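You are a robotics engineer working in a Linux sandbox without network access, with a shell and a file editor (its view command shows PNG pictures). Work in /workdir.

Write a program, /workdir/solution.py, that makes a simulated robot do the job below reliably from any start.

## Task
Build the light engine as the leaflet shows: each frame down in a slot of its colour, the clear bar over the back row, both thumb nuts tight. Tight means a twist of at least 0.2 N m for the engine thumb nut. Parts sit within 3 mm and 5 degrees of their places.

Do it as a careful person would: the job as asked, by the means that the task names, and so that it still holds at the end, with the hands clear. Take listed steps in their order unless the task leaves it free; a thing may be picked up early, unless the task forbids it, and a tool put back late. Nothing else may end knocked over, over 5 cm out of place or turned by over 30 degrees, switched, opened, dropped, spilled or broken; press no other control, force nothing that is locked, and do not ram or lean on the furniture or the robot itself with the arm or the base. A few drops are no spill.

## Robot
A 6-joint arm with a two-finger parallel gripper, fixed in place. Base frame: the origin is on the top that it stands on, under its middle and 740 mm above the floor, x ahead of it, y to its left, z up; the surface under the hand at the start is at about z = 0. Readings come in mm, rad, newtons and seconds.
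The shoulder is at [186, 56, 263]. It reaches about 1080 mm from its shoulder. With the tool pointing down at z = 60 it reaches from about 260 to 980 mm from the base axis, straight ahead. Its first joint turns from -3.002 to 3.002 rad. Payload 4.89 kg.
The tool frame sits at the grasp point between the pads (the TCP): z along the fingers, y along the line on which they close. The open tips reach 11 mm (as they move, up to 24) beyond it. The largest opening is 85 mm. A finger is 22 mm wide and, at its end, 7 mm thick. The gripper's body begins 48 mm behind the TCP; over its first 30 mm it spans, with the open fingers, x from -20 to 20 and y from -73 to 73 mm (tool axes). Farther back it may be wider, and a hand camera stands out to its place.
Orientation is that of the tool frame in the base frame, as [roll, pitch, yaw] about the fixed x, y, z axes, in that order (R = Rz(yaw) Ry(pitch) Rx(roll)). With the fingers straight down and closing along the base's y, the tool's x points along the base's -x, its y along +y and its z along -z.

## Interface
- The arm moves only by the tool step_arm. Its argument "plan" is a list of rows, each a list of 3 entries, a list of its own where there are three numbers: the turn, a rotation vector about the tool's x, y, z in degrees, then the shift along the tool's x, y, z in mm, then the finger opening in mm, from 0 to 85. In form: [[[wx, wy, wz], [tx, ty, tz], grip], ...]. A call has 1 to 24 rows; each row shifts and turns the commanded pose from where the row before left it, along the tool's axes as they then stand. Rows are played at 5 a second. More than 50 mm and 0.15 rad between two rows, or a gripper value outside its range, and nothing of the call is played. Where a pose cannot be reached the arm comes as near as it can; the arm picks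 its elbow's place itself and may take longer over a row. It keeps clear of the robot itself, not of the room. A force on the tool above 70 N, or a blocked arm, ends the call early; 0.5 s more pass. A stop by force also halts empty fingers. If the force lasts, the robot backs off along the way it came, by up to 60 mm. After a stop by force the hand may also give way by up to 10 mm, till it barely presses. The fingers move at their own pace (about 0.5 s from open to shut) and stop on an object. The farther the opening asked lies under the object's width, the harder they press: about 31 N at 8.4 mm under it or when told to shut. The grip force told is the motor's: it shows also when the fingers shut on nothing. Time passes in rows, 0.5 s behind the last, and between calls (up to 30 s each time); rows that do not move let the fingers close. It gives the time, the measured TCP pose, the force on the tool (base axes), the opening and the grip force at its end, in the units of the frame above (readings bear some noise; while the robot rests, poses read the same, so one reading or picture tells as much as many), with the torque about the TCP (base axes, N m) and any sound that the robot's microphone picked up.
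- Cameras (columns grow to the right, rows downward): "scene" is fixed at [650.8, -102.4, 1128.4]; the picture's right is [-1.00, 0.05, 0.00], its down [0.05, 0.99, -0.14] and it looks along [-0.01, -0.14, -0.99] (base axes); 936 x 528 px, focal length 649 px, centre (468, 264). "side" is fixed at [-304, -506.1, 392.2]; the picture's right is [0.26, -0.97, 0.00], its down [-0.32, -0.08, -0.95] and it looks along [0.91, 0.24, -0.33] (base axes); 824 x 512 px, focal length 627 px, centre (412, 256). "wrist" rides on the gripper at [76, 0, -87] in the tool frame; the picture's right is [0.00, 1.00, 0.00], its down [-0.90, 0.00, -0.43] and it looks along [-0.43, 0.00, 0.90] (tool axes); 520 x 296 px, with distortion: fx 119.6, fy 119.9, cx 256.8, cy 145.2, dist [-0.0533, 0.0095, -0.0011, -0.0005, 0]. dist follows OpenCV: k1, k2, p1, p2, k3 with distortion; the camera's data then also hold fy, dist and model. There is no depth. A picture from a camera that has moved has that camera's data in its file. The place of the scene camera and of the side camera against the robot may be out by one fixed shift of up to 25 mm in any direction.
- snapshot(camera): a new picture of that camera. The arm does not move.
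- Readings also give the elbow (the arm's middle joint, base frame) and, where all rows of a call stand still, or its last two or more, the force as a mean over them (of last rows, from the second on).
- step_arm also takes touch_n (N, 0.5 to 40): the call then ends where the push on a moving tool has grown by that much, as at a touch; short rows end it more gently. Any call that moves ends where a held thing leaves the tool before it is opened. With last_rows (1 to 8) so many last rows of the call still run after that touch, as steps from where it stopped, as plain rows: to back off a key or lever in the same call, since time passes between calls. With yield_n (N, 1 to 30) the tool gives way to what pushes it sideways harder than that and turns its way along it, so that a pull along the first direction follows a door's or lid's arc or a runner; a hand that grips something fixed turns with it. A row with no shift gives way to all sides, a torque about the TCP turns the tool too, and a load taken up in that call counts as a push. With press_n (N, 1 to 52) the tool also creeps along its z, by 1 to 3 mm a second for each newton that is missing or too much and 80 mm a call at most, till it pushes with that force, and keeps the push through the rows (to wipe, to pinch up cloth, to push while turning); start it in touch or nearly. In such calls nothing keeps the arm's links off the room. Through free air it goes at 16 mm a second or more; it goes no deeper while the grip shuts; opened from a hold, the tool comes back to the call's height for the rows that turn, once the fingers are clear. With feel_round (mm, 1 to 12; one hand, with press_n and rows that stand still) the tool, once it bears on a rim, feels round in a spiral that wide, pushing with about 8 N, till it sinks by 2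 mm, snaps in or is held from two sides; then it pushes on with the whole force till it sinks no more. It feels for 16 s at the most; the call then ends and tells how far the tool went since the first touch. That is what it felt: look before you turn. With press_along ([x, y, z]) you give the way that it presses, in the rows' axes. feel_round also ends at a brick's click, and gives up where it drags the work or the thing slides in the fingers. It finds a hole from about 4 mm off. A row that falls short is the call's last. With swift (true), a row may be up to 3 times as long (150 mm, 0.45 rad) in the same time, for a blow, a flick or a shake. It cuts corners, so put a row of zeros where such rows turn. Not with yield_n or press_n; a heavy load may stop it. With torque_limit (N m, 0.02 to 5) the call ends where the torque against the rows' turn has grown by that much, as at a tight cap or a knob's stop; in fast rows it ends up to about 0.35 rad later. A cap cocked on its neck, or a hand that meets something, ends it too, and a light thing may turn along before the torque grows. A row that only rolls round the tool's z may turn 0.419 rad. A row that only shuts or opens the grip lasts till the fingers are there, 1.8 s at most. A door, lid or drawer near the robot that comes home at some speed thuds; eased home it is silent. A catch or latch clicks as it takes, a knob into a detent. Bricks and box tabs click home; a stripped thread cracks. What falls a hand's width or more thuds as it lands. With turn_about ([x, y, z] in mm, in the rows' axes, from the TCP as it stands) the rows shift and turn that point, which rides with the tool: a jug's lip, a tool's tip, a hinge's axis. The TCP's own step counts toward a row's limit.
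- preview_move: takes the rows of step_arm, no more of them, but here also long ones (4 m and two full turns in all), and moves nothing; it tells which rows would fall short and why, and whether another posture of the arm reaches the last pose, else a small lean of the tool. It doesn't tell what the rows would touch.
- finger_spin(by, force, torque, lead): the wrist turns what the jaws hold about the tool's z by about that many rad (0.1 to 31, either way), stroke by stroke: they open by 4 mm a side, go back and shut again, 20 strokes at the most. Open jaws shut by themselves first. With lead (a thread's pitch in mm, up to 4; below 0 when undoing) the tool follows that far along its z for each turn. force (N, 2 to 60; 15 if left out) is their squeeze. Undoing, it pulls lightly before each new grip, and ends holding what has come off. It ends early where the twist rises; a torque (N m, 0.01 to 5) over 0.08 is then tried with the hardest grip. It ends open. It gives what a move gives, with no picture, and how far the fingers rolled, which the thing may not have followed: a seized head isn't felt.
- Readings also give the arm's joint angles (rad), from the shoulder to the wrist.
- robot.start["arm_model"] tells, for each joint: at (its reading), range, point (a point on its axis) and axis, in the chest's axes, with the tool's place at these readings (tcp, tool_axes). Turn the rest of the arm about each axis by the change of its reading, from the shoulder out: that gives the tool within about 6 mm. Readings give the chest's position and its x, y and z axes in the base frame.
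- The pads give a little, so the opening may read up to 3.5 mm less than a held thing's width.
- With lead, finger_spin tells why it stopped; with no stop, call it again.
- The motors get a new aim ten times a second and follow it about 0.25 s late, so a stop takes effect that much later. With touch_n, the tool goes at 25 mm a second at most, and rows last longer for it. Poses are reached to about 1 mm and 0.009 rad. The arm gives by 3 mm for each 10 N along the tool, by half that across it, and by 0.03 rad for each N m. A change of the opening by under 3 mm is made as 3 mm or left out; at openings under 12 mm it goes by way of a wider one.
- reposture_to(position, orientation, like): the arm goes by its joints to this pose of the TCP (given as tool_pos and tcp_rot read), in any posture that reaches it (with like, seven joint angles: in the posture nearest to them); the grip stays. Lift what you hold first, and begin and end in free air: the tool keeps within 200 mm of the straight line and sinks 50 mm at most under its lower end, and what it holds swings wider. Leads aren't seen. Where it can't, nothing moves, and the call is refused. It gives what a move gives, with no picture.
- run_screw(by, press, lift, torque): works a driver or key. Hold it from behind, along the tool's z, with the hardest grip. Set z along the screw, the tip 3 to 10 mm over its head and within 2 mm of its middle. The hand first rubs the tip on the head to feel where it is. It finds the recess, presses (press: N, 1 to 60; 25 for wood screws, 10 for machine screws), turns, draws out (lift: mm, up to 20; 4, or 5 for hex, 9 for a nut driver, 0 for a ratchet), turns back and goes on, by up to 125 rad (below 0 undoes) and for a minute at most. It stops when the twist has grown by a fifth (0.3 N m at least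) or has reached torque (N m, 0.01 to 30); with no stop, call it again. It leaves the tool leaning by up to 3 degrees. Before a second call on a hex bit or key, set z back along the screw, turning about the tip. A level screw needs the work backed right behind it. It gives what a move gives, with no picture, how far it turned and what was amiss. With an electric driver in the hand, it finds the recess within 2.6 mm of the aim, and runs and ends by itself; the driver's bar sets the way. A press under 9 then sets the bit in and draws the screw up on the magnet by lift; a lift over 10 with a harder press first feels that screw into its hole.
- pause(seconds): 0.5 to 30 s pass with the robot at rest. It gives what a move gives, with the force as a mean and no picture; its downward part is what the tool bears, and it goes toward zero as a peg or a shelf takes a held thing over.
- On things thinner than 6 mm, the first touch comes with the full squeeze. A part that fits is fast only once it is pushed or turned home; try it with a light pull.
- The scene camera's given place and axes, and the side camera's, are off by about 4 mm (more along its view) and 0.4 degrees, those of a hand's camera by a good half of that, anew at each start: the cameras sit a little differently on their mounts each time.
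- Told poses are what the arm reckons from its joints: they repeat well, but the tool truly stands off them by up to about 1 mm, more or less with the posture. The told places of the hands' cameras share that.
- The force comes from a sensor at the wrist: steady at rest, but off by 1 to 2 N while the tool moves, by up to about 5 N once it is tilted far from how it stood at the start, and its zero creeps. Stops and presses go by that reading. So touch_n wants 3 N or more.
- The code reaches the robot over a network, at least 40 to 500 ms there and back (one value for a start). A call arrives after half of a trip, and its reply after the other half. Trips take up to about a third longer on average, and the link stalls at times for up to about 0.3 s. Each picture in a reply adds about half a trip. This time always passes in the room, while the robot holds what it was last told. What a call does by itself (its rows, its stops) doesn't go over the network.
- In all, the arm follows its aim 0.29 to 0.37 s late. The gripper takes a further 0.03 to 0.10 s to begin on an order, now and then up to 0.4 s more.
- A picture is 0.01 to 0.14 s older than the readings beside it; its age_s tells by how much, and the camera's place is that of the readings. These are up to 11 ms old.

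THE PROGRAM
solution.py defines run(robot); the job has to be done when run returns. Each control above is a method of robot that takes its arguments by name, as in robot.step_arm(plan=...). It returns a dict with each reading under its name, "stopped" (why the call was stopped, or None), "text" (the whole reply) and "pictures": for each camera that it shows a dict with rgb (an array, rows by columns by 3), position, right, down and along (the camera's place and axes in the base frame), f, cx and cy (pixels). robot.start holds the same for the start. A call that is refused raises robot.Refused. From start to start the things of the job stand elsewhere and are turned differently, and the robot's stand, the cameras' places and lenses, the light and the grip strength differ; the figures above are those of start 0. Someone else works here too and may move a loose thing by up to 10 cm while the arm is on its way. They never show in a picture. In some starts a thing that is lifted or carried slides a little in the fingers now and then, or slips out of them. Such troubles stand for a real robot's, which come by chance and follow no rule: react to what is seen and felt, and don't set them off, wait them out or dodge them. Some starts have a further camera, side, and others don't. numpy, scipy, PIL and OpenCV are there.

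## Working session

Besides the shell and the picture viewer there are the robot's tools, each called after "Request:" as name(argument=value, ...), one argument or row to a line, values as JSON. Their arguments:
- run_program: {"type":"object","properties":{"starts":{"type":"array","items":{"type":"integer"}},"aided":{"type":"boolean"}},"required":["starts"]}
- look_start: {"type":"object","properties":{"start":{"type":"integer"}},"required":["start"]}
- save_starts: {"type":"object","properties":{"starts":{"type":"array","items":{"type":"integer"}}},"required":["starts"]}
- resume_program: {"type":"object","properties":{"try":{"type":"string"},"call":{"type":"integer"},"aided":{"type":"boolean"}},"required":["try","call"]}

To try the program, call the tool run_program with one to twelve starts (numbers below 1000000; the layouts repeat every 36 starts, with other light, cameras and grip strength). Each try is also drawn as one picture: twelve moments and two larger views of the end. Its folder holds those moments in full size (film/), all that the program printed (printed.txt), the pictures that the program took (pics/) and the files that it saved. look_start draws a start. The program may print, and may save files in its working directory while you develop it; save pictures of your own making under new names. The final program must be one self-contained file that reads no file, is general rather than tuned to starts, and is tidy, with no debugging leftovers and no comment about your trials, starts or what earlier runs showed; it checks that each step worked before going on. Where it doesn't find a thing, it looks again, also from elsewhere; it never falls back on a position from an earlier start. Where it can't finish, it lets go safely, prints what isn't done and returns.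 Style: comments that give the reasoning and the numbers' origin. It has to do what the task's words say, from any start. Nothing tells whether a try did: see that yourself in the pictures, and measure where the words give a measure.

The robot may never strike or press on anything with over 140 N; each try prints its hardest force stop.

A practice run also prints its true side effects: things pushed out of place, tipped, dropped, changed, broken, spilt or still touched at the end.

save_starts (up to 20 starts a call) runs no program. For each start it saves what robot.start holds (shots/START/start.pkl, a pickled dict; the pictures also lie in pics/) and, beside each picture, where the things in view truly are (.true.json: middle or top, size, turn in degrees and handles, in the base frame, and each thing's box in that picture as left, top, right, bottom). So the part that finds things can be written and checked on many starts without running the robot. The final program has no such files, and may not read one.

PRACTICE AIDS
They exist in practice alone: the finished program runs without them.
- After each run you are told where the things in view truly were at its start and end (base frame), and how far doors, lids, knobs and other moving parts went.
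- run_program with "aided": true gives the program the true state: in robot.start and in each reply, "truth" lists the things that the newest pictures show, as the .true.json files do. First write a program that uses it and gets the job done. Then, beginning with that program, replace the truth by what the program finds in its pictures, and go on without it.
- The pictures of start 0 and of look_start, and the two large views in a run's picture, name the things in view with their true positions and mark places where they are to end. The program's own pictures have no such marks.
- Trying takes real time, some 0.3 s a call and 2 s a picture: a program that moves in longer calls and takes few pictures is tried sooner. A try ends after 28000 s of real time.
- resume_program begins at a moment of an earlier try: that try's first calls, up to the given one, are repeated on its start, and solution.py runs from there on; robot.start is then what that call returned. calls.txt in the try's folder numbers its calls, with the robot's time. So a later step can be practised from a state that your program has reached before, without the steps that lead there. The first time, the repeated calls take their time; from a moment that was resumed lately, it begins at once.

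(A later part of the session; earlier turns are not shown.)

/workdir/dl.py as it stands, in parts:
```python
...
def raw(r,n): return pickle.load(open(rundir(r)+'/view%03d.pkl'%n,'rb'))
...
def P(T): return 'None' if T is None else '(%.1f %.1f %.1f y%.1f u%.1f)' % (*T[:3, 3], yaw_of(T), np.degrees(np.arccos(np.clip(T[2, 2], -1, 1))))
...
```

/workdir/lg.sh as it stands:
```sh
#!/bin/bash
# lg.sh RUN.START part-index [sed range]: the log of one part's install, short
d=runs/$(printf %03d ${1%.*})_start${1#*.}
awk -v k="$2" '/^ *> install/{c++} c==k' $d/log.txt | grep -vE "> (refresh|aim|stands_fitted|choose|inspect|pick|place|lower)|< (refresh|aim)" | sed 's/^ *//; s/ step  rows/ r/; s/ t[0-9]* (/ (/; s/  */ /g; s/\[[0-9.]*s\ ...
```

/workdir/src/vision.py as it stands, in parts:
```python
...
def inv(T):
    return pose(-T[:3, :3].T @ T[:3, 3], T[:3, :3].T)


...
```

```bash
cd /workdir && cat src/vision.py dev.py; ls runs | tail -12; ls runs/024_start9 | head
```

```text
import functools
import itertools

import cv2
import numpy as np
from scipy.optimize import least_squares, linear_sum_assignment
from scipy.spatial.transform import Rotation


def rot(vector):
    return cv2.Rodrigues(np.asarray(vector, float))[0]


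def rot_z(degrees):
    return rot([0, 0, np.radians(degrees)])


def pose(p=(0, 0, 0), R=None):
    T = np.eye(4)
    T[:3, 3] = p
    if R is not None:
        T[:3, :3] = R
    return T


def flat(x, y, z=0.0, yaw=0.0):
    return pose((x, y, z), rot_z(yaw))


def lifted(T, dz):
    return pose((0, 0, dz)) @ T


def inv(T):
    return pose(-T[:3, :3].T @ T[:3, 3], T[:3, :3].T)


def apply(T, X):
    return np.asarray(X, float) @ T[:3, :3].T + T[:3, 3]


def yaw_of(T):
    return np.degrees(np.arctan2(T[1, 0], T[0, 0]))


def nudged(T, d):
    return T @ pose(d[:3], rot(d[3:]))


def offset(A, B):
    D = inv(A) @ B
    return np.r_[D[:3, 3], Rotation.from_matrix(D[:3, :3]).as_rotvec()]


class Solid:
    def __init__(self, paint, T, size, round_=False):
        self.paint, self.T, self.half, self.round = paint, T, np.array(size, float) / 2, round_


def box(paint, x, y, z):
    lo, hi = np.array([x, y, z], float).T
    return Solid(paint, pose((lo + hi) / 2), np.abs(hi - lo))


def disc(paint, x, y, z, diameter):
    return Solid(paint, pose((x, y, (z[0] + z[1]) / 2)), (diameter, diameter, z[1] - z[0]), True)


def placed(T, solids):
    return [Solid(s.paint, T @ s.T, 2 * s.half, s.round) for s in solids]


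HULL = np.array([[x, y, z] for x in (-1, 0, 1) for y in (-1, 0, 1) for z in (-1, 0, 1)], float)


CORNERS = HULL[np.all(HULL != 0, axis=1)]
RIMS = np.array([[np.cos(a), np.sin(a), z] for a in np.arange(12) * np.pi / 6 for z in (-1, 1)])


def outline(solid):
    """The points whose convex hull is the solid."""
    return apply(solid.T, (RIMS if solid.round else CORNERS) * solid.half)


class View:
    _rays = {}

    def __init__(self, picture):
        self.rgb = picture['rgb'].astype(np.float32)
        self.h, self.w = self.rgb.shape[:2]
        axes = np.array([picture[k] for k in ('right', 'down', 'along')], float).T
        self.T = pose(picture['position'], Rotation.from_matrix(axes).as_matrix())
        self.f = np.array([picture['f'], picture.get('fy', picture['f'])], float)
        self.c = np.array([picture['cx'], picture['cy']], float)
        self.dist = np.array(picture.get('dist', np.zeros(5)), float)
        self.valid = np.ones((self.h, self.w), np.float32)

    def pixels(self, C):
        z = np.maximum(C[..., 2], 1.0)
        x, y = C[..., 0] / z, C[..., 1] / z
        k1, k2, p1, p2, k3 = self.dist
        r2 = np.minimum(x * x + y * y, 9.0)
        k = 1 + r2 * (k1 + r2 * (k2 + r2 * k3))
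        return np.stack([x * k + 2 * p1 * x * y + p2 * (r2 + 2 * x * x),
                         y * k + 2 * p2 * x * y + p1 * (r2 + 2 * y * y)], -1) * self.f + self.c

    def project(self, X):
        return self.pixels(apply(inv(self.T), X))

    def rays(self, fine):
        key = (self.w, self.h, fine, *self.f, *self.c, *self.dist)
        if key not in View._rays:
            u, v = np.meshgrid((np.arange(self.w * fine) + 0.5) / fine - 0.5,
                               (np.arange(self.h * fine) + 0.5) / fine - 0.5)
            x, y = (u - self.c[0]) / self.f[0], (v - self.c[1]) / self.f[1]
            if self.dist.any():
                for _ in range(25):
                    miss = (np.dstack([u, v]) - self.pixels(np.dstack([x, y, np.ones_like(x)]))) / self.f
                    x, y = x + 0.8 * miss[..., 0], y + 0.8 * miss[..., 1]
            View._rays[key] = (x.astype(np.float32), y.astype(np.float32))
        return View._rays[key]

    def window(self, T, solids, margin):
        X = np.concatenate([apply(T @ s.T, HULL * s.half) for s in solids])
        uv = self.project(X)
        lo = np.clip(np.floor(uv.min(0) - margin), 0, [self.w, self.h]).astype(int)
        hi = np.clip(np.ceil(uv.max(0) + margin + 1), 0, [self.w, self.h]).astype(int)
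        return lo[0], lo[1], hi[0], hi[1]


def cast(solid, origin, d):
    hx, hy, hz = solid.half.astype(np.float32)
    with np.errstate(divide='ignore', invalid='ignore'):
        def slab(k, h):
            a, b = (-h - origin[k]) / d[k], (h - origin[k]) / d[k]
            return np.minimum(a, b), np.maximum(a, b)
        z_in, z_out = slab(2, hz)
        if solid.round:
            a = d[0] * d[0] + d[1] * d[1]
            side = origin[0] * d[1] - origin[1] * d[0]
            mid = -(origin[0] * d[0] + origin[1] * d[1]) / a
            reach = np.sqrt(hx * hx * a - side * side) / a
            near, far = np.maximum(mid - reach, z_in), np.minimum(mid + reach, z_out)
            face = np.where(z_in >= near, 2, 0)
        else:
            (x_in, x_out), (y_in, y_out) = slab(0, hx), slab(1, hy)
            near = np.maximum(np.maximum(x_in, y_in), z_in)
            far = np.minimum(np.minimum(x_out, y_out), z_out)
            face = np.where(z_in >= near, 2, np.where(y_in >= near, 1, 0))
        return near, (near < far) & (near > 0), face


def render(view, bodies, window, fine):
    x0, y0, x1, y1 = window
    rx, ry = (r[y0 * fine:y1 * fine, x0 * fine:x1 * fine] for r in view.rays(fine))
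    depth = np.full(rx.shape, 1e5, np.float32)
    label = np.zeros(rx.shape, np.int32)
    faces = {(-1, 'table', 2): 0}
    to_camera = inv(view.T)
    for number, (T, solids) in enumerate(bodies):
        if not solids:
            continue
        poses = to_camera @ T @ np.array([s.T for s in solids])
        hulls = (HULL * np.array([s.half for s in solids])[:, None]) @ poses[:, :3, :3].transpose(0, 2, 1) + poses[:, None, :3, 3]
        uv = (view.pixels(hulls) + 0.5 - [x0, y0]) * fine
        los = np.clip(uv.min(1) - fine, 0, rx.shape[::-1]).astype(int)
        his = np.clip(uv.max(1) + fine + 1, 0, rx.shape[::-1]).astype(int)
        for s, M, lo, hi, ahead in zip(solids, poses, los, his, hulls[..., 2].max(1)):
            if lo[0] >= hi[0] or lo[1] >= hi[1] or ahead < 1:
                continue
            part = np.s_[lo[1]:hi[1], lo[0]:hi[0]]
            R = M[:3, :3].astype(np.float32)
            d = [R[0, k] * rx[part] + R[1, k] * ry[part] + R[2, k] for k in range(3)]
            near, hit, face = cast(s, (-M[:3, :3].T @ M[:3, 3]).astype(np.float32), d)
            hit &= near < depth[part]
            if hit.any():
                sides = (0, 0, 2) if s.paint.endswith('.') else (0, 1, 2)
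                codes = np.array([faces.setdefault((number, s.paint, k), len(faces)) for k in sides])
                np.copyto(depth[part], near, where=hit)
                np.copyto(label[part], codes[face], where=hit)
    return label, depth, list(faces), (rx, ry)


def blur(image, sigma):
    return cv2.GaussianBlur(image, (0, 0), sigma, borderType=cv2.BORDER_REPLICATE)


def smooth(image, cell):
    h, w = image.shape[:2]
    small = cv2.resize(image, (max(1, w // cell), max(1, h // cell)), interpolation=cv2.INTER_AREA)
    return cv2.resize(blur(small, 1.0), (w, h), interpolation=cv2.INTER_LINEAR)


class Match:
    def __init__(self, view, bodies, window, fine=3, soften=0.0, sharp=0.9):
        self.view, self.bodies, self.window, self.fine = view, bodies, window, fine
        x0, y0, x1, y1 = window
        h, w = y1 - y0, x1 - x0
        self.label, self.depth, self.faces, self.rays = render(view, bodies, window, fine)
        self.sigma = float(np.hypot(sharp, soften))
        self.image = view.rgb[y0:y1, x0:x1]
        valid = view.valid[y0:y1, x0:x1]
        if soften:
            self.image, valid = blur(self.image, soften), np.clip(5 * blur(valid, soften) - 4, 0, 1)
        self.cell = (np.arange(h * fine)[:, None] // fine) * w + np.arange(w * fine) // fine
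        n = len(self.faces)
        cover = np.bincount((self.label * (h * w) + self.cell).ravel(), minlength=n * h * w)
        cover = cover.astype(np.float32).reshape(n, h, w) / fine ** 2
        self.cover = cover = np.array([blur(c, self.sigma) for c in cover])
        A, I = cover.reshape(n, -1), self.image.reshape(-1, 3)
        self.area = A @ valid.ravel()
        weight = valid
        for _ in range(2):
            Aw = A * weight.ravel()
            mean = Aw @ I / (Aw.sum(1)[:, None] + 1e-6)
            self.colours = np.linalg.solve(Aw @ A.T + 0.3 * np.eye(n), Aw @ I + 0.3 * mean).astype(np.float32)
            miss = self.image - (A.T @ self.colours).reshape(h, w, 3)
            weight = valid / (1 + (miss ** 2).sum(2) / 60 ** 2)
        self.shade = {}
        cell = int(4 + 5 * soften)
        for k in np.flatnonzero(self.area > 6 * cell ** 2):
            inner = (cover[k] ** 4 * weight)[..., None]
            self.shade[k] = smooth(inner * miss, cell) / (smooth(inner, cell)[..., None] + 0.02)
        for k, shade in self.shade.items():
            miss = miss - cover[k][..., None] * shade
        self.miss, self.valid = miss, valid
        self.weight = valid / (1 + blur((miss ** 2).sum(2), 1.0) / 30 ** 2)
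        self.loss = float((valid * np.log1p((miss ** 2).sum(2) / 15 ** 2)).sum())

    def pixels_of(self, body):
        return sum(area for area, face in zip(self.area, self.faces) if face[0] == body)

    def slopes(self, body=None):
        h, w = self.weight.shape
        owner = np.array([f[0] for f in self.faces])
        out = np.zeros((6, 3, h * w), np.float32)
        for axis, (one, two) in enumerate(((np.s_[:, :-1], np.s_[:, 1:]), (np.s_[:-1], np.s_[1:]))):
            edge = self.label[one] != self.label[two]
            a, b = self.label[one][edge], self.label[two][edge]
            first = self.depth[one][edge] < self.depth[two][edge]
            front = owner[np.where(first, a, b)]
            z = np.minimum(self.depth[one][edge], self.depth[two][edge])
            C = np.stack([self.rays[0][one][edge] * z, self.rays[1][one][edge] * z, z], 1).astype(float)
            cells = self.cell[one][edge], self.cell[two][edge]
            jump = self.colours[b] - self.colours[a]
            for k, shade in self.shade.items():
                jump += ((b == k) * 1.0 - (a == k))[:, None] * shade.reshape(-1, 3)[cells[0]]
            if body is None:
                M, sign = np.eye(4), -1.0
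            else:
                M, sign = inv(self.view.T) @ self.bodies[body][0], 1.0 * (front == body)
            base = self.view.pixels(C)[:, axis]
            grad = np.stack([self.view.pixels(C + 0.01 * M[:3, k])[:, axis] - base for k in range(3)], 1) / 0.01
            flow = np.c_[grad, np.cross(apply(inv(M), C), grad)] * np.reshape(sign, (-1, 1))
            for k in range(6):
                for c in range(3):
                    value = -flow[:, k] * jump[:, c] / (2 * self.fine)
                    out[k, c] += np.bincount(cells[0], value, h * w) + np.bincount(cells[1], value, h * w)
        return blur(np.ascontiguousarray(out.reshape(18, h, w).transpose(1, 2, 0)), self.sigma).reshape(h, w, 6, 3)

    def normal(self, body=None):
        J = self.slopes(body).transpose(0, 1, 3, 2).reshape(-1, 6).astype(float)
        Jw = J * np.repeat(self.weight.ravel(), 3)[:, None] / 30 ** 2
        return Jw.T @ J, Jw.T @ self.miss.ravel()
# ---- development only: tracing and saved pictures ----
import pickle, time as _time, os as _os
np.set_printoptions(suppress=True, precision=1, linewidth=220)
_N = [0]
_LOG = open('log.txt', 'w')
def _say(*a):
    print(*a, file=_LOG, flush=True)
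def _p(T):
    if T is None: return 'None'
    return '(%.1f %.1f %.1f y%.1f u%.1f)' % (*T[:3, 3], yaw_of(T), np.degrees(np.arccos(np.clip(T[2, 2], -1, 1))))
def _fmt(x):
    if isinstance(x, np.ndarray) and x.shape == (4, 4): return _p(x)
    if isinstance(x, np.ndarray) and x.size < 10: return str(x)
    if isinstance(x, Thing): return '<%s %s>' % (x.name, _p(x.T))
    if isinstance(x, Kind): return x.name
    if isinstance(x, Move): return 'Move(w%.0f %s o%.0f -> %s o%.0f %s)' % (x.width, _p(x.pick.T), x.pick.opening, _p(x.place.T), x.place.opening, x.holder and x.holder.name)
    if isinstance(x, (list, tuple)): return '[' + ' '.join(_fmt(y) for y in x[:16]) + ']'
    if isinstance(x, dict): return '{' + ' '.join('%s:%s' % (_fmt(k), _fmt(v)) for k, v in x.items()) + '}'
    if isinstance(x, (float, np.floating)): return '%.2f' % x
    if isinstance(x, (bool, int, str, np.bool_, type(None))): return str(x)
    return type(x).__name__
_D = [0]
def _trace(owner, name):
    f = owner[name] if isinstance(owner, dict) else getattr(owner, name)
    def g(*a, **k):
        _say('  ' * _D[0] + '>', name, ' '.join(_fmt(x) for x in a if not isinstance(x, (Rig, World, Planner))))
        _D[0] += 1; t = _time.process_time()
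        try: r = f(*a, **k)
        finally: _D[0] -= 1
        _say('  ' * _D[0] + '<', name, _fmt(r), '[%.1fs]' % (_time.process_time() - t))
        return r
    if isinstance(owner, dict): owner[name] = g
    else: setattr(owner, name, g)
class _Spy:
    def __init__(s, robot): s._r = robot; s.start = robot.start; s.Refused = robot.Refused; s.n = 0
    def __getattr__(s, name):
        f = getattr(s._r, name)
        def g(**k):
            s.n += 1
            r = f(**k); s.last = r
            if name == 'preview_move':
                if 'would fall short' in r: _say('  ' * _D[0] + '#%d preview' % s.n, r['text'][:170].replace('\n', ' '))
                return r
            if name != 'snapshot':
                extra = ','.join('%s%s' % (a[:2], b) for a, b in k.items() if a not in ('plan', 'press_along'))
                _say('  ' * _D[0] + '#%d %s %s rows%d t%.0f' % (s.n, name[:4], extra or '', len(k.get('plan', [])), r['time']), _p(tool_pose(r)), 'F', np.array(r['ft_force']), 'w%.1f' % r['width'],
                     ('STOP ' + r['stopped'].replace('stopped in row', '').replace('the force on the tool changed', 'TOUCH')[:40]) if r['stopped'] else '', r.get('fingers rolled', ''), r.get('sound', '') or r.get('sounds', ''), r['text'][:260].replace('\n', ' ') if 'feel_round' in k else '')
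            return r
        return g
def state_of(job):
    w = job.world
    return dict(engine=w.engine.T, leaflet=w.leaflet.T, racks=[r.T for r in w.racks], bench=w.bench, mount=job.mount, scene=job.scene,
                parts=[{**{k: v for k, v in p.__dict__.items() if k not in ('kind', 'solids', 'rack')}, 'rack': w.racks.index(p.rack) if p.rack else None} for p in w.parts],
                held=w.parts.index(job.held) if job.held else None, G=job.G, T=job.arm.T, width=job.arm.width, opening=job.arm.opening)
_view = Rig.view
def _view_saved(self, camera='wrist'):
    v = _view(self, camera); _N[0] += 1
    pickle.dump(dict(picture=dict(self.robot.last['pictures'][camera]), camera=camera, state=state_of(self), call=self.robot.n), open('view%03d.pkl' % _N[0], 'wb'))
    _say('  ' * _D[0] + '#%d VIEW %d %s' % (self.robot.n, _N[0], camera))
    return v
Rig.view = _view_saved
for _c in (Survey, Job):
    for _n, _f in list(vars(_c).items()):
        if callable(_f) and _n not in ('over', 'retreat', '__init__', 'ways_on', 'sweep', 'unplaced', 'note', 'settle_rack', 'align', 'build'): _trace(_c, _n)
def _note(name, f, args):
    def g(*a, **k):
        r = f(*a, **k)
        if r is not None and not (isinstance(r, dict) and not r): _say('  ' * _D[0] + '=', name, *[_fmt(a[i]) for i in args], _fmt(r))
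        return r
    return g
spot = _note('spot', spot, ()); presence = _note('presence', presence, (3,)); label_side = _note('label', label_side, ()); top_colour = _note('colour', top_colour, ())
Volume.peaks = _note('peaks', Volume.peaks, ())
_route = Planner.route
def _route2(self, A, B, *a):
    r = _route(self, A, B, *a)
    if r is None: _say('  ' * _D[0] + '= NOROUTE', _p(A), _p(B))
    return r
Planner.route = _route2
_aim = Job.aim
def _aim2(self, holder, target, trust):
    r = _aim(self, holder, target, trust)
    _say('  ' * _D[0] + '= aim-nominal', (r - target @ self.G)[:3, 3], np.degrees(Rotation.from_matrix(r[:3, :3] @ (target @ self.G)[:3, :3].T).as_rotvec()))
    return r
Job.aim = _aim2
_run = run
def run(robot):
    pickle.dump({k: v for k, v in robot.start.items() if k not in ('pictures', 'truth')}, open('start.pkl', 'wb'))
    _run(_Spy(robot))
021_start3
021_start9
022_start14
023_start3
024_start0
024_start10
024_start12
024_start14
024_start16
024_start21
024_start25
024_start9
calls.txt
film
film.png
log.txt
pics
printed.txt
solution.py
start.pkl
view001.pkl
view002.pkl
```

```bash
cd /workdir && cat runs/024_start9/printed.txt | tail -20; grep -n "STOP" runs/024_start9/log.txt | grep -v TOUCH | cut -c1-220; grep -n "RESULT\|DROPPED" runs/024_start9/log.txt; grep -n -i "force" runs/024_start9/calls.txt | head
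```

```text
FAILED 1 the red part is not to be found
FAILED 5 the brown part does not go into its place
FAILED 6 the brown part does not go into its place
FAILED 11 the teal part does not go into its place
FAILED 19 the nut part does not go into its place
['red', 'brown', 'brown', 'brown', 'orange', 'teal', 'pink', 'nut']
175:      #107 step  rows11 t204 (387.4 -301.9 111.4 y148.0 u179.6) F [-0.7  0.1  0.3] w0.0 STOP  8: the held thing left the tool; the co   
2381:        #1505 step  rows3 t2879 (425.0 96.7 183.4 y146.4 u144.4) F [-0.5 -1.4 -0.6] w85.2 STOP  3: the arm was blocked (forearm on some   
2413:      #1530 step  rows6 t2952 (358.1 1.2 211.3 y-75.3 u121.1) F [-0.2 -0.6  1.2] w54.4 STOP  5: the force on the tool passed its lim   
2454:        #1554 step  rows4 t2995 (313.3 -2.5 103.3 y45.9 u165.3) F [-1.7 -1.4  1.8] w85.6 STOP  4: the arm was blocked (upper arm on so   
2803:  #1770 fing by12.5,fo15,le1.0,to0.3 rows0 t3544 (384.8 -193.7 88.2 y139.7 u179.2) F [-2.1  0.2  1.5] w39.6 STOP the twist at the wrist rose to the torqu 0.698  
72:DROPPED prism (490.0 -395.0 95.1 y174.6 u179.7)
151:RESULT 0 prism ok 64
246:RESULT 1 red FAILED the red part is not to be found
289:RESULT 2 green ok 24
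330:RESULT 3 blue ok 22
353:DROPPED brown (423.1 -196.0 112.4 y134.8 u179.7)
545:RESULT 4 brown ok 138
567:DROPPED brown (420.5 -269.4 111.8 y45.0 u179.6)
932:RESULT 5 brown FAILED the brown part does not go into its place
957:DROPPED brown (579.2 -277.2 109.5 y134.6 u179.9)
1364:RESULT 6 brown FAILED the brown part does not go into its place
1409:RESULT 7 yellow ok 26
1452:RESULT 8 purple ok 24
1495:RESULT 9 orange ok 24
1538:RESULT 10 orange ok 24
1562:DROPPED teal (608.0 -193.6 111.4 y179.8 u179.9)
1896:RESULT 11 teal FAILED the teal part does not go into its place
1938:RESULT 12 pink ok 23
1960:DROPPED white (672.3 -194.9 140.2 y-172.2 u179.8)
2200:RESULT 13 white ok 174
2223:DROPPED white (737.1 -251.4 141.0 y149.3 u179.6)
2555:RESULT 14 white ok 249
2583:DROPPED fan (776.0 -295.0 118.4 y106.0 u152.4)
2666:RESULT 15 fan ok 67
2709:RESULT 16 lens ok 24
2752:RESULT 17 bar ok 24
2795:RESULT 18 nut ok 24
3217:RESULT 19 nut FAILED the nut part does not go into its place
```

View /workdir/runs/024_start9/film.png

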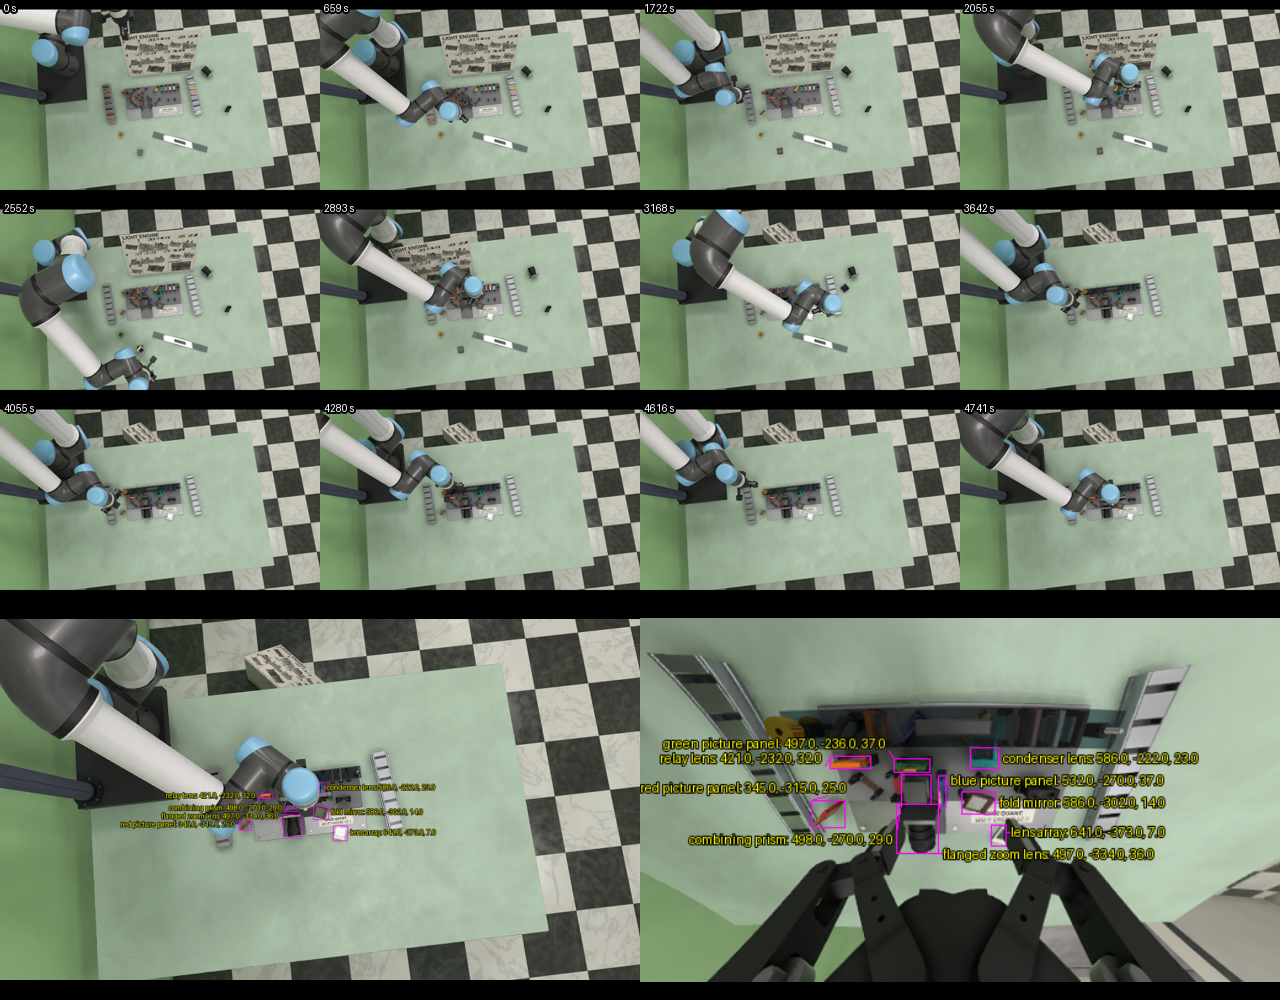

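```bash
cd /workdir && sed -n 2350,2460p runs/024_start9/log.txt | sed 's/^ *//; s/ step  rows/ r/; s/  */ /g' | cut -c1-200; grep -n "leaflet" runs/024_start9/log.txt | head
```

```text
#1477 r12 t2824 (607.7 4.2 239.1 y86.2 u179.5) F [-2.5 -0.1 1.2] w85.2 
#1478 VIEW 307 wrist
#1479 VIEW 308 scene
> refresh View [605.4 -46.7 110.5]
< refresh None [0.0s]
> refresh View [605.4 -46.7 110.5]
< refresh None [0.0s]
= peaks [[762.5 39.5 40. ] [467.5 44.5 40. ] [732.5 -70.5 40. ] [567.5 -60.5 40. ] [ 722.5 -555.5 13. ] [ 637.5 -520.5 13. ] [ 137.5 -130.5 40. ] [ 887.5 -130.5 10. ] [ 497.5 -250.5 22. ] [ 437.5 -550
> examine <white None> [762.5 39.5 40. ]
#1481 r2 t2830 (607.9 4.2 296.6 y86.1 u179.4) F [-1.9 -0.1 1.4] w85.2 
#1482 r6 t2832 (765.1 86.8 300.8 y86.2 u145.3) F [-1.5 -0.1 1. ] w85.2 
#1483 r5 t2834 (765.3 86.5 119.4 y86.2 u144.9) F [-1.2 0.3 0.9] w85.2 
#1484 VIEW 309 wrist
#1486 r20 t2841 (821.2 126.5 154.9 y-123.5 u155.1) F [-2.1 0. 1.6] w85.2 
#1487 VIEW 310 wrist
#1489 r1 t2843 (821.1 126.6 165.2 y-123.6 u155.2) F [-2.1 0.4 1.9] w85.2 
#1490 r8 t2846 (716.1 133.9 164.6 y-64.0 u154.7) F [-1.2 -0.7 0.2] w85.2 
#1491 r1 t2847 (716.0 133.8 154.8 y-63.6 u155.3) F [-0.4 -0.8 0.3] w85.2 
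#1492 VIEW 311 wrist
= presence (779.4 -3.3 236.9 y-110.7 u90.0) 0.00
< examine False [7.6s]
> examine <white None> [467.5 44.5 40. ]
#1494 r7 t2857 (420.8 139.7 153.7 y-63.7 u155.0) F [-0.5 -0.4 0.5] w85.2 
#1495 VIEW 312 wrist
#1497 r2 t2860 (467.3 157.9 154.3 y-63.7 u155.0) F [-1.1 -0.4 0.4] w85.2 
#1498 r24 t2866 (518.2 90.8 96.6 y108.6 u148.4) F [-2.2 0.5 2.3] w85.2 
#1499 r6 t2868 (531.2 72.5 88.4 y56.9 u145.4) F [-1.8 0.2 2. ] w85.2 
#1500 r2 t2870 (482.9 65.3 87.7 y56.1 u145.0) F [-2. 0.3 2.2] w85.2 
#1501 VIEW 313 wrist
#1503 r3 t2873 (579.5 79.3 88.9 y56.1 u144.7) F [-2.6 0.8 1.8] w85.2 
#1504 r12 t2876 (498.0 115.5 170.6 y146.0 u144.7) F [-0.3 -1.2 -0.3] w85.2 
#1505 r3 t2879 (425.0 96.7 183.4 y146.4 u144.4) F [-0.5 -1.4 -0.6] w85.2 STOP 3: the arm was blocked (forearm on some 
#1506 preview would fall short: row 3 (row 3: the arm would meet the robot's body; short by 6.0 mm and 0.017 rad; no clear posture reaches the last pose from here; it does with the too
= presence (467.5 20.4 214.1 y-110.7 u0.0) 0.00
< examine False [6.5s]
#1508 r3 t2887 (424.6 97.0 315.5 y146.4 u144.5) F [-0.7 -1.7 -0.9] w85.2 
#1509 r10 t2890 (565.7 -241.0 311.9 y146.3 u179.9) F [-1.4 0. 1. ] w85.2 
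#1510 r4 t2892 (565.5 -241.5 139.4 y146.3 u180.0) F [-2.1 0.1 1.2] w85.2 
#1511 VIEW 314 wrist
#1512 VIEW 315 scene
> refresh View [605.4 -46.7 110.5]
< refresh None [0.0s]
> refresh View [605.4 -46.7 110.5]
< refresh None [0.0s]
= peaks [[762.5 39.5 40. ] [467.5 44.5 40. ] [347.5 -0.5 10. ] [ 722.5 -555.5 13. ] [ 632.5 -515.5 13. ] [532.5 -60.5 40. ] [ 137.5 -130.5 40. ] [732.5 -65.5 40. ] [ 437.5 -550.5 10. ] [ 582.5 -215.5 
> examine <white None> [347.5 -0.5 10. ]
#1514 r7 t2899 (367.4 -41.5 168.4 y116.2 u175.3) F [-1.2 -1.2 3.1] w85.2 
#1515 VIEW 316 wrist
#1517 r19 t2905 (346.8 -15.8 174.0 y-93.5 u165.1) F [-0.7 -1.4 2.6] w86.0 
#1518 VIEW 317 wrist
#1520 r24 t2912 (315.6 -20.7 168.7 y80.7 u173.8) F [-1.2 -3.4 2.7] w85.6 
#1521 r7 t2915 (308.5 -21.2 171.6 y26.8 u174.5) F [ 1.5 -8.5 10.9] w85.6 
#1522 VIEW 318 wrist
= presence (316.4 -27.9 21.4 y-102.6 u90.0) 1.63
< examine True [7.2s]
< search None [27.3s]
> choose <white (316.4 -27.9 21.4 y-102.6 u90.0)> (138.0 76.0 12.0 y90.0 u0.0)
< choose Move(w40 (329.5 0.1 24.6 y-74.8 u120.0) o54 -> (129.8 -383.3 26.5 y45.0 u150.0) o54 None) [9.2s]
> inspect <white (316.4 -27.9 21.4 y-102.6 u90.0)> Move(w40 (329.5 0.1 24.6 y-74.8 u120.0) o54 -> (129.8 -383.3 26.5 y45.0 u150.0) o54 None)
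#1525 r1 t2933 (307.5 -19.6 168.3 y26.3 u174.7) F [-1.2 -0.3 1.9] w54.4 
#1527 r4 t2941 (356.4 -22.6 321.4 y26.4 u174.7) F [-2.1 -0.6 0.6] w54.4 
#1528 r24 t2947 (356.0 -29.2 293.8 y-156.6 u139.0) F [-1.6 0.3 0.2] w54.4 
#1529 r10 t2950 (379.0 0.1 319.9 y-75.4 u119.9) F [-1.6 -0.5 -0.1] w54.4 
#1530 r6 t2952 (358.1 1.2 211.3 y-75.3 u121.1) F [-0.2 -0.6 1.2] w54.4 STOP 5: the force on the tool passed its lim 
< inspect False [6.1s]
< advance None [42.5s]
> advance <white (316.4 -27.9 21.4 y-102.6 u90.0)> (138.0 76.0 12.0 y90.0 u0.0)
> choose <white (316.4 -27.9 21.4 y-102.6 u90.0)> (138.0 76.0 12.0 y90.0 u0.0)
< choose Move(w40 (340.5 -40.5 35.5 y-74.8 u150.0) o54 -> (137.5 -395.5 21.5 y135.0 u120.0) o54 None) [3.3s]
> inspect <white (316.4 -27.9 21.4 y-102.6 u90.0)> Move(w40 (340.5 -40.5 35.5 y-74.8 u150.0) o54 -> (137.5 -395.5 21.5 y135.0 u120.0) o54 None)
#1533 r1 t2957 (358.2 1.1 211.8 y-75.3 u120.7) F [-0.4 -0.6 1.1] w54.4 
#1535 r2 t2959 (357.6 1.0 260.2 y-75.2 u120.6) F [-0.8 -0.5 -0.4] w54.4 
#1536 r15 t2963 (340.7 -40.7 263.0 y-74.9 u150.2) F [-3.5 0.2 2.5] w54.4 
#1537 r4 t2965 (341.1 -41.0 84.6 y-74.6 u149.9) F [-2.6 -4.3 7.2] w56.4 
#1538 VIEW 319 wrist
> refresh View [335.7 -22.6 21.4]
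< refresh None [0.0s]
= presence (318.0 -27.3 21.4 y-112.3 u90.0) 0.04
< inspect False [0.3s]
< advance None [3.6s]
> advance <white None> (138.0 76.0 12.0 y90.0 u0.0)
> search <white None>
#1539 r1 t2968 (341.2 -40.5 84.7 y-74.8 u150.0) F [-2.1 -0.2 4. ] w86.0 
#1541 r4 t2971 (262.7 -20.8 177.7 y-74.8 u179.7) F [-1.3 -1.2 0.8] w85.2 
#1542 VIEW 320 wrist
#1543 VIEW 321 scene
> refresh View [335.7 -22.6 21.4]
< refresh None [0.0s]
> refresh View [335.7 -22.6 21.4]
< refresh None [0.0s]
#1545 r1 t2976 (262.6 -20.9 192.2 y-74.7 u179.8) F [-2. 0.2 1. ] w85.2 
#1546 r24 t2982 (345.7 -22.0 192.2 y94.8 u179.7) F [-2. -0.2 0.7] w85.2 
#1547 r10 t2984 (384.0 -9.5 191.1 y15.1 u179.8) F [-2.3 -0.1 1.4] w85.2 
#1548 r1 t2986 (383.1 -9.6 179.7 y15.3 u179.8) F [-1.7 0. 1.3] w85.2 
#1549 VIEW 322 wrist
#1550 VIEW 323 scene
> refresh View [335.7 -22.6 21.4]
< refresh None [0.0s]
> refresh View [335.7 -22.6 21.4]
< refresh None [0.0s]
= peaks [[312.5 9.5 10. ] [ 127.5 -135.5 40. ] [ 617.5 -510.5 13. ] [ 942.5 -115.5 10. ] [ 497.5 -250.5 22. ] [ 722.5 -555.5 13. ] [ 582.5 -310.5 14. ] [ 637.5 -380.5 10. ] [ 432.5 -550.5 10. ] [ 582.
> examine <white None> [312.5 9.5 10. ]
#1552 r1 t2991 (383.2 -9.4 221.1 y15.3 u179.8) F [-1.9 0.1 0.8] w85.2 
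#1553 r5 t2993 (305.6 2.4 223.5 y45.0 u165.3) F [-2. 0.4 1.2] w85.2 
#1554 r4 t2995 (313.3 -2.5 103.3 y45.9 u165.3) F [-1.7 -1.4 1.8] w85.6 STOP 4: the arm was blocked (upper arm on so 
#1556 r1 t2996 (312.0 9.7 116.7 y45.5 u164.8) F [-1.4 -1.3 1.9] w85.2 
#1557 VIEW 324 wrist
#1559 r2 t2999 (312.0 9.8 164.0 y45.5 u164.9) F [-2.2 0.6 1.5] w85.2 
#1560 r12 t3003 (338.7 -16.4 161.4 y135.1 u175.3) F [-2.3 0.7 1.3] w85.2 
#1561 r3 t3005 (337.2 -15.6 69.4 y135.2 u174.8) F [-2.1 -0.1 1.8] w85.2 
#1562 VIEW 325 wrist
```

```bash
cd /workdir && export OMP_NUM_THREADS=1 OPENBLAS_NUM_THREADS=1 && cat > tt.py <<'E'
from dl import *
for s in (0,9,10,12,14,16,21,25):
    d=raw('24.%d'%s,12); st=d['state']
    print(s,P(st['engine']),P(st['leaflet']), None if st['leaflet'] is None else P(inv(st['engine'])@st['leaflet']))
E
python3 tt.py; cat sv.py sz.py
```

```text
0 (600.2 -379.8 0.0 y-179.8 u0.0) (628.6 -553.7 0.0 y176.0 u0.0) (-27.9 174.0 0.0 y-4.1 u0.0)
9 (548.6 -270.0 -0.0 y-0.2 u0.0) (625.8 -90.3 -0.0 y-0.9 u0.0) (76.7 179.9 0.0 y-0.8 u0.0)
10 (549.6 -269.4 -0.0 y-0.1 u0.0) (569.8 -110.4 -0.0 y1.4 u0.0) (20.0 159.0 0.0 y1.5 u0.0)
12 (499.3 -270.0 -0.0 y0.4 u0.0) (583.4 -141.2 -0.0 y0.0 u0.0) (84.9 128.2 0.0 y-0.4 u0.0)
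14 (499.6 -219.4 -0.0 y0.1 u0.0) (513.7 -30.8 -0.0 y-1.4 u0.0) (14.4 188.5 0.0 y-1.5 u0.0)
16 (499.3 -269.5 -0.0 y-0.1 u0.0) (495.1 -75.0 -0.0 y-0.1 u0.0) (-4.5 194.5 -0.0 y-0.0 u0.0)
21 (598.7 -219.7 0.0 y-0.1 u0.0) None None
25 (600.3 -380.0 -0.0 y179.8 u0.0) (594.0 -542.2 -0.0 y-176.1 u0.0) (5.6 162.2 0.0 y4.1 u0.0)
from dl import *
r=sys.argv[1];ims=[]
e='-e' in sys.argv
for n in [int(a) for a in sys.argv[2:] if a!='-e']:
    j,v=load(r,n);b=j.world.bodies([j.world.stand])+([(j.arm.T@inv(j.G),j.held.solids)] if j.held else [])
    im=draw(v,b,2,edges=e);ims.append(cv2.resize(im,(1040,592)))
mont(ims,'v/a.png',2,0.9)
from dl import *
# sz.py run x y z halfsize views...
r=sys.argv[1];p=np.array(sys.argv[2:5],float);h=float(sys.argv[5]);ims=[]
for n in map(int,sys.argv[6:]):
    j,v=load(r,n);win=v.window(pose(p),[Solid('a',pose(),(2*h,2*h,h))],2)
    s=max(win[2]-win[0],win[3]-win[1]);c=np.array(win).reshape(2,2).mean(0)
    ims.append(cv2.resize(cv2.getRectSubPix(np.clip(v.rgb,0,255),(int(s),int(s)),tuple(c)).astype(np.uint8)[:,:,::-1],(400,400),interpolation=cv2.INTER_CUBIC))
mont(ims,sys.argv[0] and __import__('os').environ.get('OUT','v/a.png'),min(4,len(ims)),1)
```

```bash
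cd /workdir && W=150 ./lg.sh 24.0 8 | grep -vE "^#[0-9]+ (r|VIEW)|^> advance|^< advance|^> search|^< search" | head -70
```

```text
> install <yellow (375.7 -420.0 6.0 y2.4 u0.0)> (24.0 76.0 12.0 y45.0 u0.0)
< choose Move(w36 (375.7 -420.0 57.0 y92.4 u180.0) o50 -> (576.4 -455.8 63.0 y135.2 u180.0) o50 engine) 
= presence (375.2 -420.1 6.0 y2.6 u0.0) 1.78
< inspect True 
< choose Move(w36 (375.2 -420.1 57.0 y92.6 u180.0) o50 -> (576.4 -455.8 63.0 y135.2 u180.0) o50 engine) 
#504 step to5 rows12 (374.6 -419.9 57.4 y92.7 u179.8) F [-0.6 -0.2 -0.8] w50.0 
#506 step to15 rows10 (374.6 -420.5 102.4 y92.7 u179.8) F [-0.6 0.1 -0.8] w36.0 
< pick True 
DROPPED yellow (576.7 -455.8 111.6 y135.0 u179.7)
> after_slip 
#509 step to15 rows1 (576.4 -456.0 111.6 y134.9 u179.7) F [-0.4 0.3 -0.3] w0.0 
< after_slip None 
= peaks [[ 511.4 -510.5 10. ] [ 571.4 -455.5 22.1] [ 756.4 -600.5 40. ]]
> examine <yellow None> [ 511.4 -510.5 10. ]
= presence (512.1 -537.3 1.9 y-165.0 u90.0) 2.27
< examine True 
< choose Move(w36 (506.9 -518.0 23.9 y105.0 u180.0) o50 -> (306.4 -620.5 25.0 y90.0 u180.0) o50 None) 
= presence (512.1 -537.3 1.9 y-165.2 u90.0) 2.19
< inspect True 
< choose Move(w36 (507.0 -517.9 23.9 y104.8 u180.0) o50 -> (306.4 -620.5 25.0 y90.0 u180.0) o50 None) 
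#541 step to5 rows12 (507.5 -518.2 23.5 y104.9 u179.8) F [-0.1 0.4 -0.4] w50.4 
#543 step to15 rows9 (507.1 -518.0 68.8 y104.9 u179.8) F [-0.9 0.2 -0.5] w36.0 
< pick True 
= aim-nominal [-0.1 1.3 0.2] [-1.6 0. 0. ]
#550 step to6 rows9 (306.5 -619.8 42.4 y90.2 u178.0) F [-0.4 0.1 -0.4] w36.0 
#551 step to8 rows16 (306.2 -619.0 24.4 y90.1 u178.0) F [-0.2 -0.1 0.9] w36.0 STOP 16: TOUCH by as much as was asked; the 
< lower True 
< place True 
< choose Move(w36 (306.4 -620.5 25.0 y90.0 u180.0) o50 -> (306.4 -620.5 25.0 y90.0 u180.0) o50 None) 
= presence (306.3 -639.5 3.0 y179.9 u90.0) 2.71
< inspect True 
< choose Move(w36 (306.4 -619.5 25.0 y89.9 u180.0) o50 -> (306.4 -620.5 25.0 y90.0 u180.0) o50 None) 
#564 step to5 rows12 (305.8 -619.5 24.5 y90.2 u179.6) F [-0.8 0.2 0.1] w50.0 
#566 step to15 rows9 (305.7 -619.3 69.7 y90.2 u179.6) F [-0.7 0.1 -1. ] w36.0 
< pick True 
= aim-nominal [-0.2 0.7 1.3] [-1.7 0.1 0.2]
#571 step to6 rows9 (305.6 -619.8 43.4 y90.1 u178.5) F [-0.7 0.5 -0.8] w36.0 
#572 step to8 rows16 (305.6 -620.4 25.3 y90.2 u178.5) F [-1. -0.1 0.8] w36.0 STOP 16: TOUCH by as much as was asked; the 
< lower True 
< place True 
< choose Move(w36 (306.4 -620.5 25.0 y90.0 u180.0) o50 -> (306.4 -620.5 25.0 y90.0 u180.0) o50 None) 
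= presence (305.8 -639.7 3.0 y-179.8 u90.0) 2.74
< inspect True 
< choose Move(w36 (305.7 -619.7 25.0 y90.2 u180.0) o50 -> (306.4 -620.5 25.0 y90.0 u180.0) o50 None) 
#585 step to5 rows12 (306.3 -619.8 25.5 y90.1 u179.9) F [-0.6 0.1 -0.2] w50.0 
#587 step to15 rows9 (305.9 -619.6 69.7 y90.1 u179.9) F [-0.4 0. -0.5] w36.0 
< pick True 
= aim-nominal [-0.1 1.6 0.7] [-1.4 0. 0. ]
#592 step to6 rows9 (306.8 -618.1 43.8 y90.1 u178.5) F [-1.1 0.2 -0.6] w36.0 
#593 step to8 rows16 (307.6 -619.2 25.8 y90.1 u178.5) F [-1.1 -0.6 0.5] w36.0 STOP 16: TOUCH by as much as was asked; the 
< lower True 
< place True 
< choose Move(w36 (306.4 -620.5 25.0 y90.0 u180.0) o50 -> (306.4 -620.5 25.0 y90.0 u180.0) o50 None) 
= presence (307.6 -640.2 3.0 y-179.8 u90.0) 2.72
< inspect True 
< choose Move(w36 (307.5 -620.2 25.0 y90.2 u180.0) o50 -> (306.4 -620.5 25.0 y90.0 u180.0) o50 None) 
#606 step to5 rows12 (307.6 -620.1 23.8 y90.3 u179.7) F [-1. 0.4 -0.5] w50.0 
#608 step to15 rows9 (307.3 -619.9 68.9 y90.3 u179.9) F [-0.5 0.6 -0.6] w36.0 
< pick True 
= aim-nominal [-0. 0.8 1.3] [-1.9 0. 0. ]
#613 step to6 rows9 (306.4 -619.3 41.8 y90.3 u177.9) F [-0.9 -0.2 -0.4] w36.0 
#614 step to8 rows15 (306.2 -620.4 24.4 y90.3 u178.1) F [-0.9 0.4 0.2] w36.0 STOP 15: TOUCH by as much as was asked; the 
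< lower True 
< place True 
< choose Move(w36 (306.4 -620.5 25.0 y90.0 u180.0) o50 -> (306.4 -620.5 25.0 y90.0 u180.0) o50 None) 
= presence (306.2 -640.7 3.0 y-179.8 u90.0) 2.74
< inspect True 
< choose Move(w36 (306.1 -620.7 25.0 y90.2 u180.0) o50 -> (306.4 -620.5 25.0 y90.0 u180.0) o50 None) 
#628 step to5 rows12 (305.9 -621.3 24.7 y89.9 u179.9) F [ 0.1 0. -0.6] w50.0 
#630 step to15 rows9 (305.8 -621.6 69.4 y90.1 u179.9) F [-0.6 0.4 -1.4] w36.0 
```

```bash
cd /workdir && W=150 ./lg.sh 24.12 3 | grep -vE "^#[0-9]+ (r|VIEW)|^> advance|^< advance|^> search|^< search" | head -70
```

```text
> install <green (172.2 -207.3 6.0 y20.0 u0.0)> (-52.0 34.0 12.0 y0.0 u0.0)
< choose Move(w6 (195.6 -198.8 58.4 y-160.0 u142.5) o20 -> (471.9 -236.2 64.4 y-179.6 u142.5) o16 engine) 
= presence (172.7 -205.5 6.0 y19.9 u0.0) 0.36
< inspect True 
< choose Move(w6 (196.1 -197.0 58.4 y-160.1 u142.5) o20 -> (471.9 -236.2 64.4 y-179.6 u142.5) o16 engine) 
#120 step to5 rows12 (195.4 -197.3 58.6 y-160.2 u142.6) F [ 0. -0.1 -1.2] w20.0 
#122 step to15 rows9 (196.0 -196.8 103.7 y-160.2 u142.7) F [ 0. -0.1 -2.2] w6.0 
< pick True 
DROPPED green (273.1 -254.8 138.9 y-163.1 u143.7)
> after_slip 
#125 step to15 rows1 (273.0 -254.7 138.8 y-163.1 u143.8) F [ 0. 0. -1.2] w0.0 
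< after_slip None 
= peaks [[ 284.3 -183.7 10. ]]
> examine <green None> [ 284.3 -183.7 10. ]
= presence (314.3 -167.0 5.7 y-58.0 u90.0) 1.85
< examine True 
< choose Move(w36 (282.9 -186.7 28.7 y32.0 u172.5) o50 -> (187.2 -558.7 26.0 y-0.0 u172.5) o50 None) 
= presence (314.7 -166.6 5.7 y-58.3 u90.0) 2.35
< inspect True 
< choose Move(w36 (283.1 -186.1 28.7 y31.7 u172.5) o50 -> (187.2 -558.7 26.0 y-0.0 u172.5) o50 None) 
#157 step to5 rows12 (282.7 -186.6 29.1 y31.8 u172.5) F [0.5 0.2 0.3] w50.4 
#159 step to15 rows9 (282.4 -186.5 74.5 y31.8 u172.5) F [ 0.2 0.6 -0.6] w36.0 
< pick True 
= aim-nominal [0.5 0.2 1.4] [0.1 0.5 0.3]
#166 step to6 rows9 (186.6 -559.2 44.9 y0.5 u172.0) F [0.1 0. 0.7] w36.0 
#167 step to8 rows16 (187.3 -559.0 28.4 y0.5 u172.0) F [0.4 0.4 1.2] w36.0 STOP 16: TOUCH by as much as was asked; the 
< lower True 
< place True 
< choose Move(w36 (199.3 -558.7 25.0 y-0.0 u180.0) o50 -> (199.3 -558.7 25.0 y-0.0 u180.0) o50 None) 
= presence (224.4 -559.1 3.0 y-90.1 u90.0) 3.22
< inspect True 
< choose Move(w36 (199.4 -559.1 25.0 y-0.1 u180.0) o50 -> (199.3 -558.7 25.0 y-0.0 u180.0) o50 None) 
#181 step to5 rows12 (199.4 -559.7 25.1 y-0.1 u179.9) F [0.4 0.5 1.3] w50.4 
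#183 step to15 rows9 (199.6 -558.8 70.3 y-0.1 u179.8) F [ 0. 0.4 -0.3] w36.0 
< pick True 
= aim-nominal [ 0. 0.1 -0.1] [ 0.1 -1.1 0. ]
#188 step to6 rows9 (199.2 -559.3 42.7 y-0.1 u178.8) F [0.7 0.4 0.7] w36.0 
#189 step to8 rows16 (199.6 -559.0 25.4 y-0.1 u178.8) F [ 0.5 -0.3 1.6] w36.0 STOP 16: TOUCH by as much as was asked; the 
< lower True 
< place True 
< choose Move(w36 (199.3 -558.7 25.0 y-0.0 u180.0) o50 -> (199.3 -558.7 25.0 y-0.0 u180.0) o50 None) 
= presence (224.8 -559.2 3.0 y-90.0 u90.0) 3.27
< inspect True 
< choose Move(w36 (199.8 -559.2 25.0 y0.0 u180.0) o50 -> (199.3 -558.7 25.0 y-0.0 u180.0) o50 None) 
#202 step to5 rows12 (200.4 -559.6 24.1 y-0.2 u179.7) F [0.2 0.3 0.8] w50.0 
#204 step to15 rows9 (200.9 -559.1 68.9 y-0.2 u179.7) F [0.3 0.3 0. ] w36.0 
< pick True 
= aim-nominal [-0.2 0.1 0.2] [ 0. -1. -0.1]
#209 step to6 rows9 (200.4 -557.7 42.2 y-0.2 u179.3) F [0.7 0.3 1. ] w36.0 
#210 step to8 rows16 (199.4 -559.5 24.4 y-0.2 u179.3) F [0.4 0.4 2.2] w36.0 STOP 16: TOUCH by as much as was asked; the 
< lower True 
< place True 
< choose Move(w36 (199.3 -558.7 25.0 y-0.0 u180.0) o50 -> (199.3 -558.7 25.0 y-0.0 u180.0) o50 None) 
= presence (224.2 -559.5 3.0 y-89.8 u90.0) 3.11
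< inspect True 
< choose Move(w36 (199.2 -559.6 25.0 y0.2 u180.0) o50 -> (199.3 -558.7 25.0 y-0.0 u180.0) o50 None) 
#224 step to5 rows12 (199.3 -560.2 25.4 y-0.1 u179.7) F [0.2 0.9 1.3] w50.0 
#226 step to15 rows9 (199.5 -559.5 70.1 y-0.1 u179.7) F [ 0.8 0.1 -0.2] w36.0 
< pick True 
= aim-nominal [-0.2 0.2 -0.5] [ 0.1 -1. 0. ]
#231 step to6 rows9 (198.6 -558.3 41.8 y-0.1 u179.2) F [0.4 0.5 1.2] w36.0 
#232 step to8 rows16 (198.7 -558.9 25.8 y-0.1 u179.3) F [0.8 0.8 1.3] w36.0 STOP 16: TOUCH by as much as was asked; the 
< lower True 
< place True 
< choose Move(w36 (199.3 -558.7 25.0 y0.0 u180.0) o50 -> (199.3 -558.7 25.0 y-0.0 u180.0) o50 None) 
= presence (224.3 -558.7 3.0 y-90.1 u90.0) 3.03
< inspect True 
< choose Move(w36 (199.3 -558.7 25.0 y-0.1 u180.0) o50 -> (199.3 -558.7 25.0 y-0.0 u180.0) o50 None) 
#245 step to5 rows12 (198.3 -558.6 26.4 y-0.1 u179.8) F [0.4 1. 1. ] w50.0 
#247 step to15 rows9 (198.3 -559.1 70.8 y0.2 u179.6) F [ 0.7 1.1 -0.2] w36.0 
```

```bash
cd /workdir && export OMP_NUM_THREADS=1 OPENBLAS_NUM_THREADS=1 && W=150 ./lg.sh 24.0 8 | grep VIEW | sed -n 10,14p;  W=150 ./lg.sh 24.12 3 | grep VIEW | sed -n 10,14p; grep -n "preview\|NOROUTE" runs/024_start0/log.txt | cut -c1-200 | head -20;  grep -n "preview\|NOROUTE" runs/024_start12/log.txt | cut -c1-200 | head
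```

```text
#548 VIEW 125 wrist
#559 VIEW 126 wrist
#569 VIEW 127 wrist
#580 VIEW 128 wrist
#590 VIEW 129 wrist
#164 VIEW 33 wrist
#176 VIEW 34 wrist
#186 VIEW 35 wrist
#197 VIEW 36 wrist
#207 VIEW 37 wrist
914:      = NOROUTE (537.5 -135.7 118.1 y87.1 u149.0) (836.1 -25.6 85.4 y-45.0 u142.5)
915:      = NOROUTE (537.5 -135.7 118.1 y-92.9 u149.0) (836.1 -25.6 85.4 y135.0 u142.5)
949:      = NOROUTE (666.4 -133.5 125.3 y88.9 u159.1) (836.1 -25.6 85.4 y-45.0 u142.5)
950:      = NOROUTE (666.4 -133.5 125.3 y-91.1 u159.1) (836.1 -25.6 85.4 y135.0 u142.5)
3255:        #2092 preview would fall short: row 2, 3, 4, 5, 6, 7, 8, 9, 10, 11, 12, 13, 14, 15, 16, 17, 18, 19, 20, 21 (row 2: the arm would meet the robot's body; short by 4.0 mm and 0.14 rad; no
3256:        #2093 preview would fall short: row 3, 4, 5, 6, 7, 8, 9, 10, 11, 12, 13, 14, 15, 16 (row 3: the arm would meet the robot's body; short by 2.0 mm and 0.105 rad; another posture of the a
```

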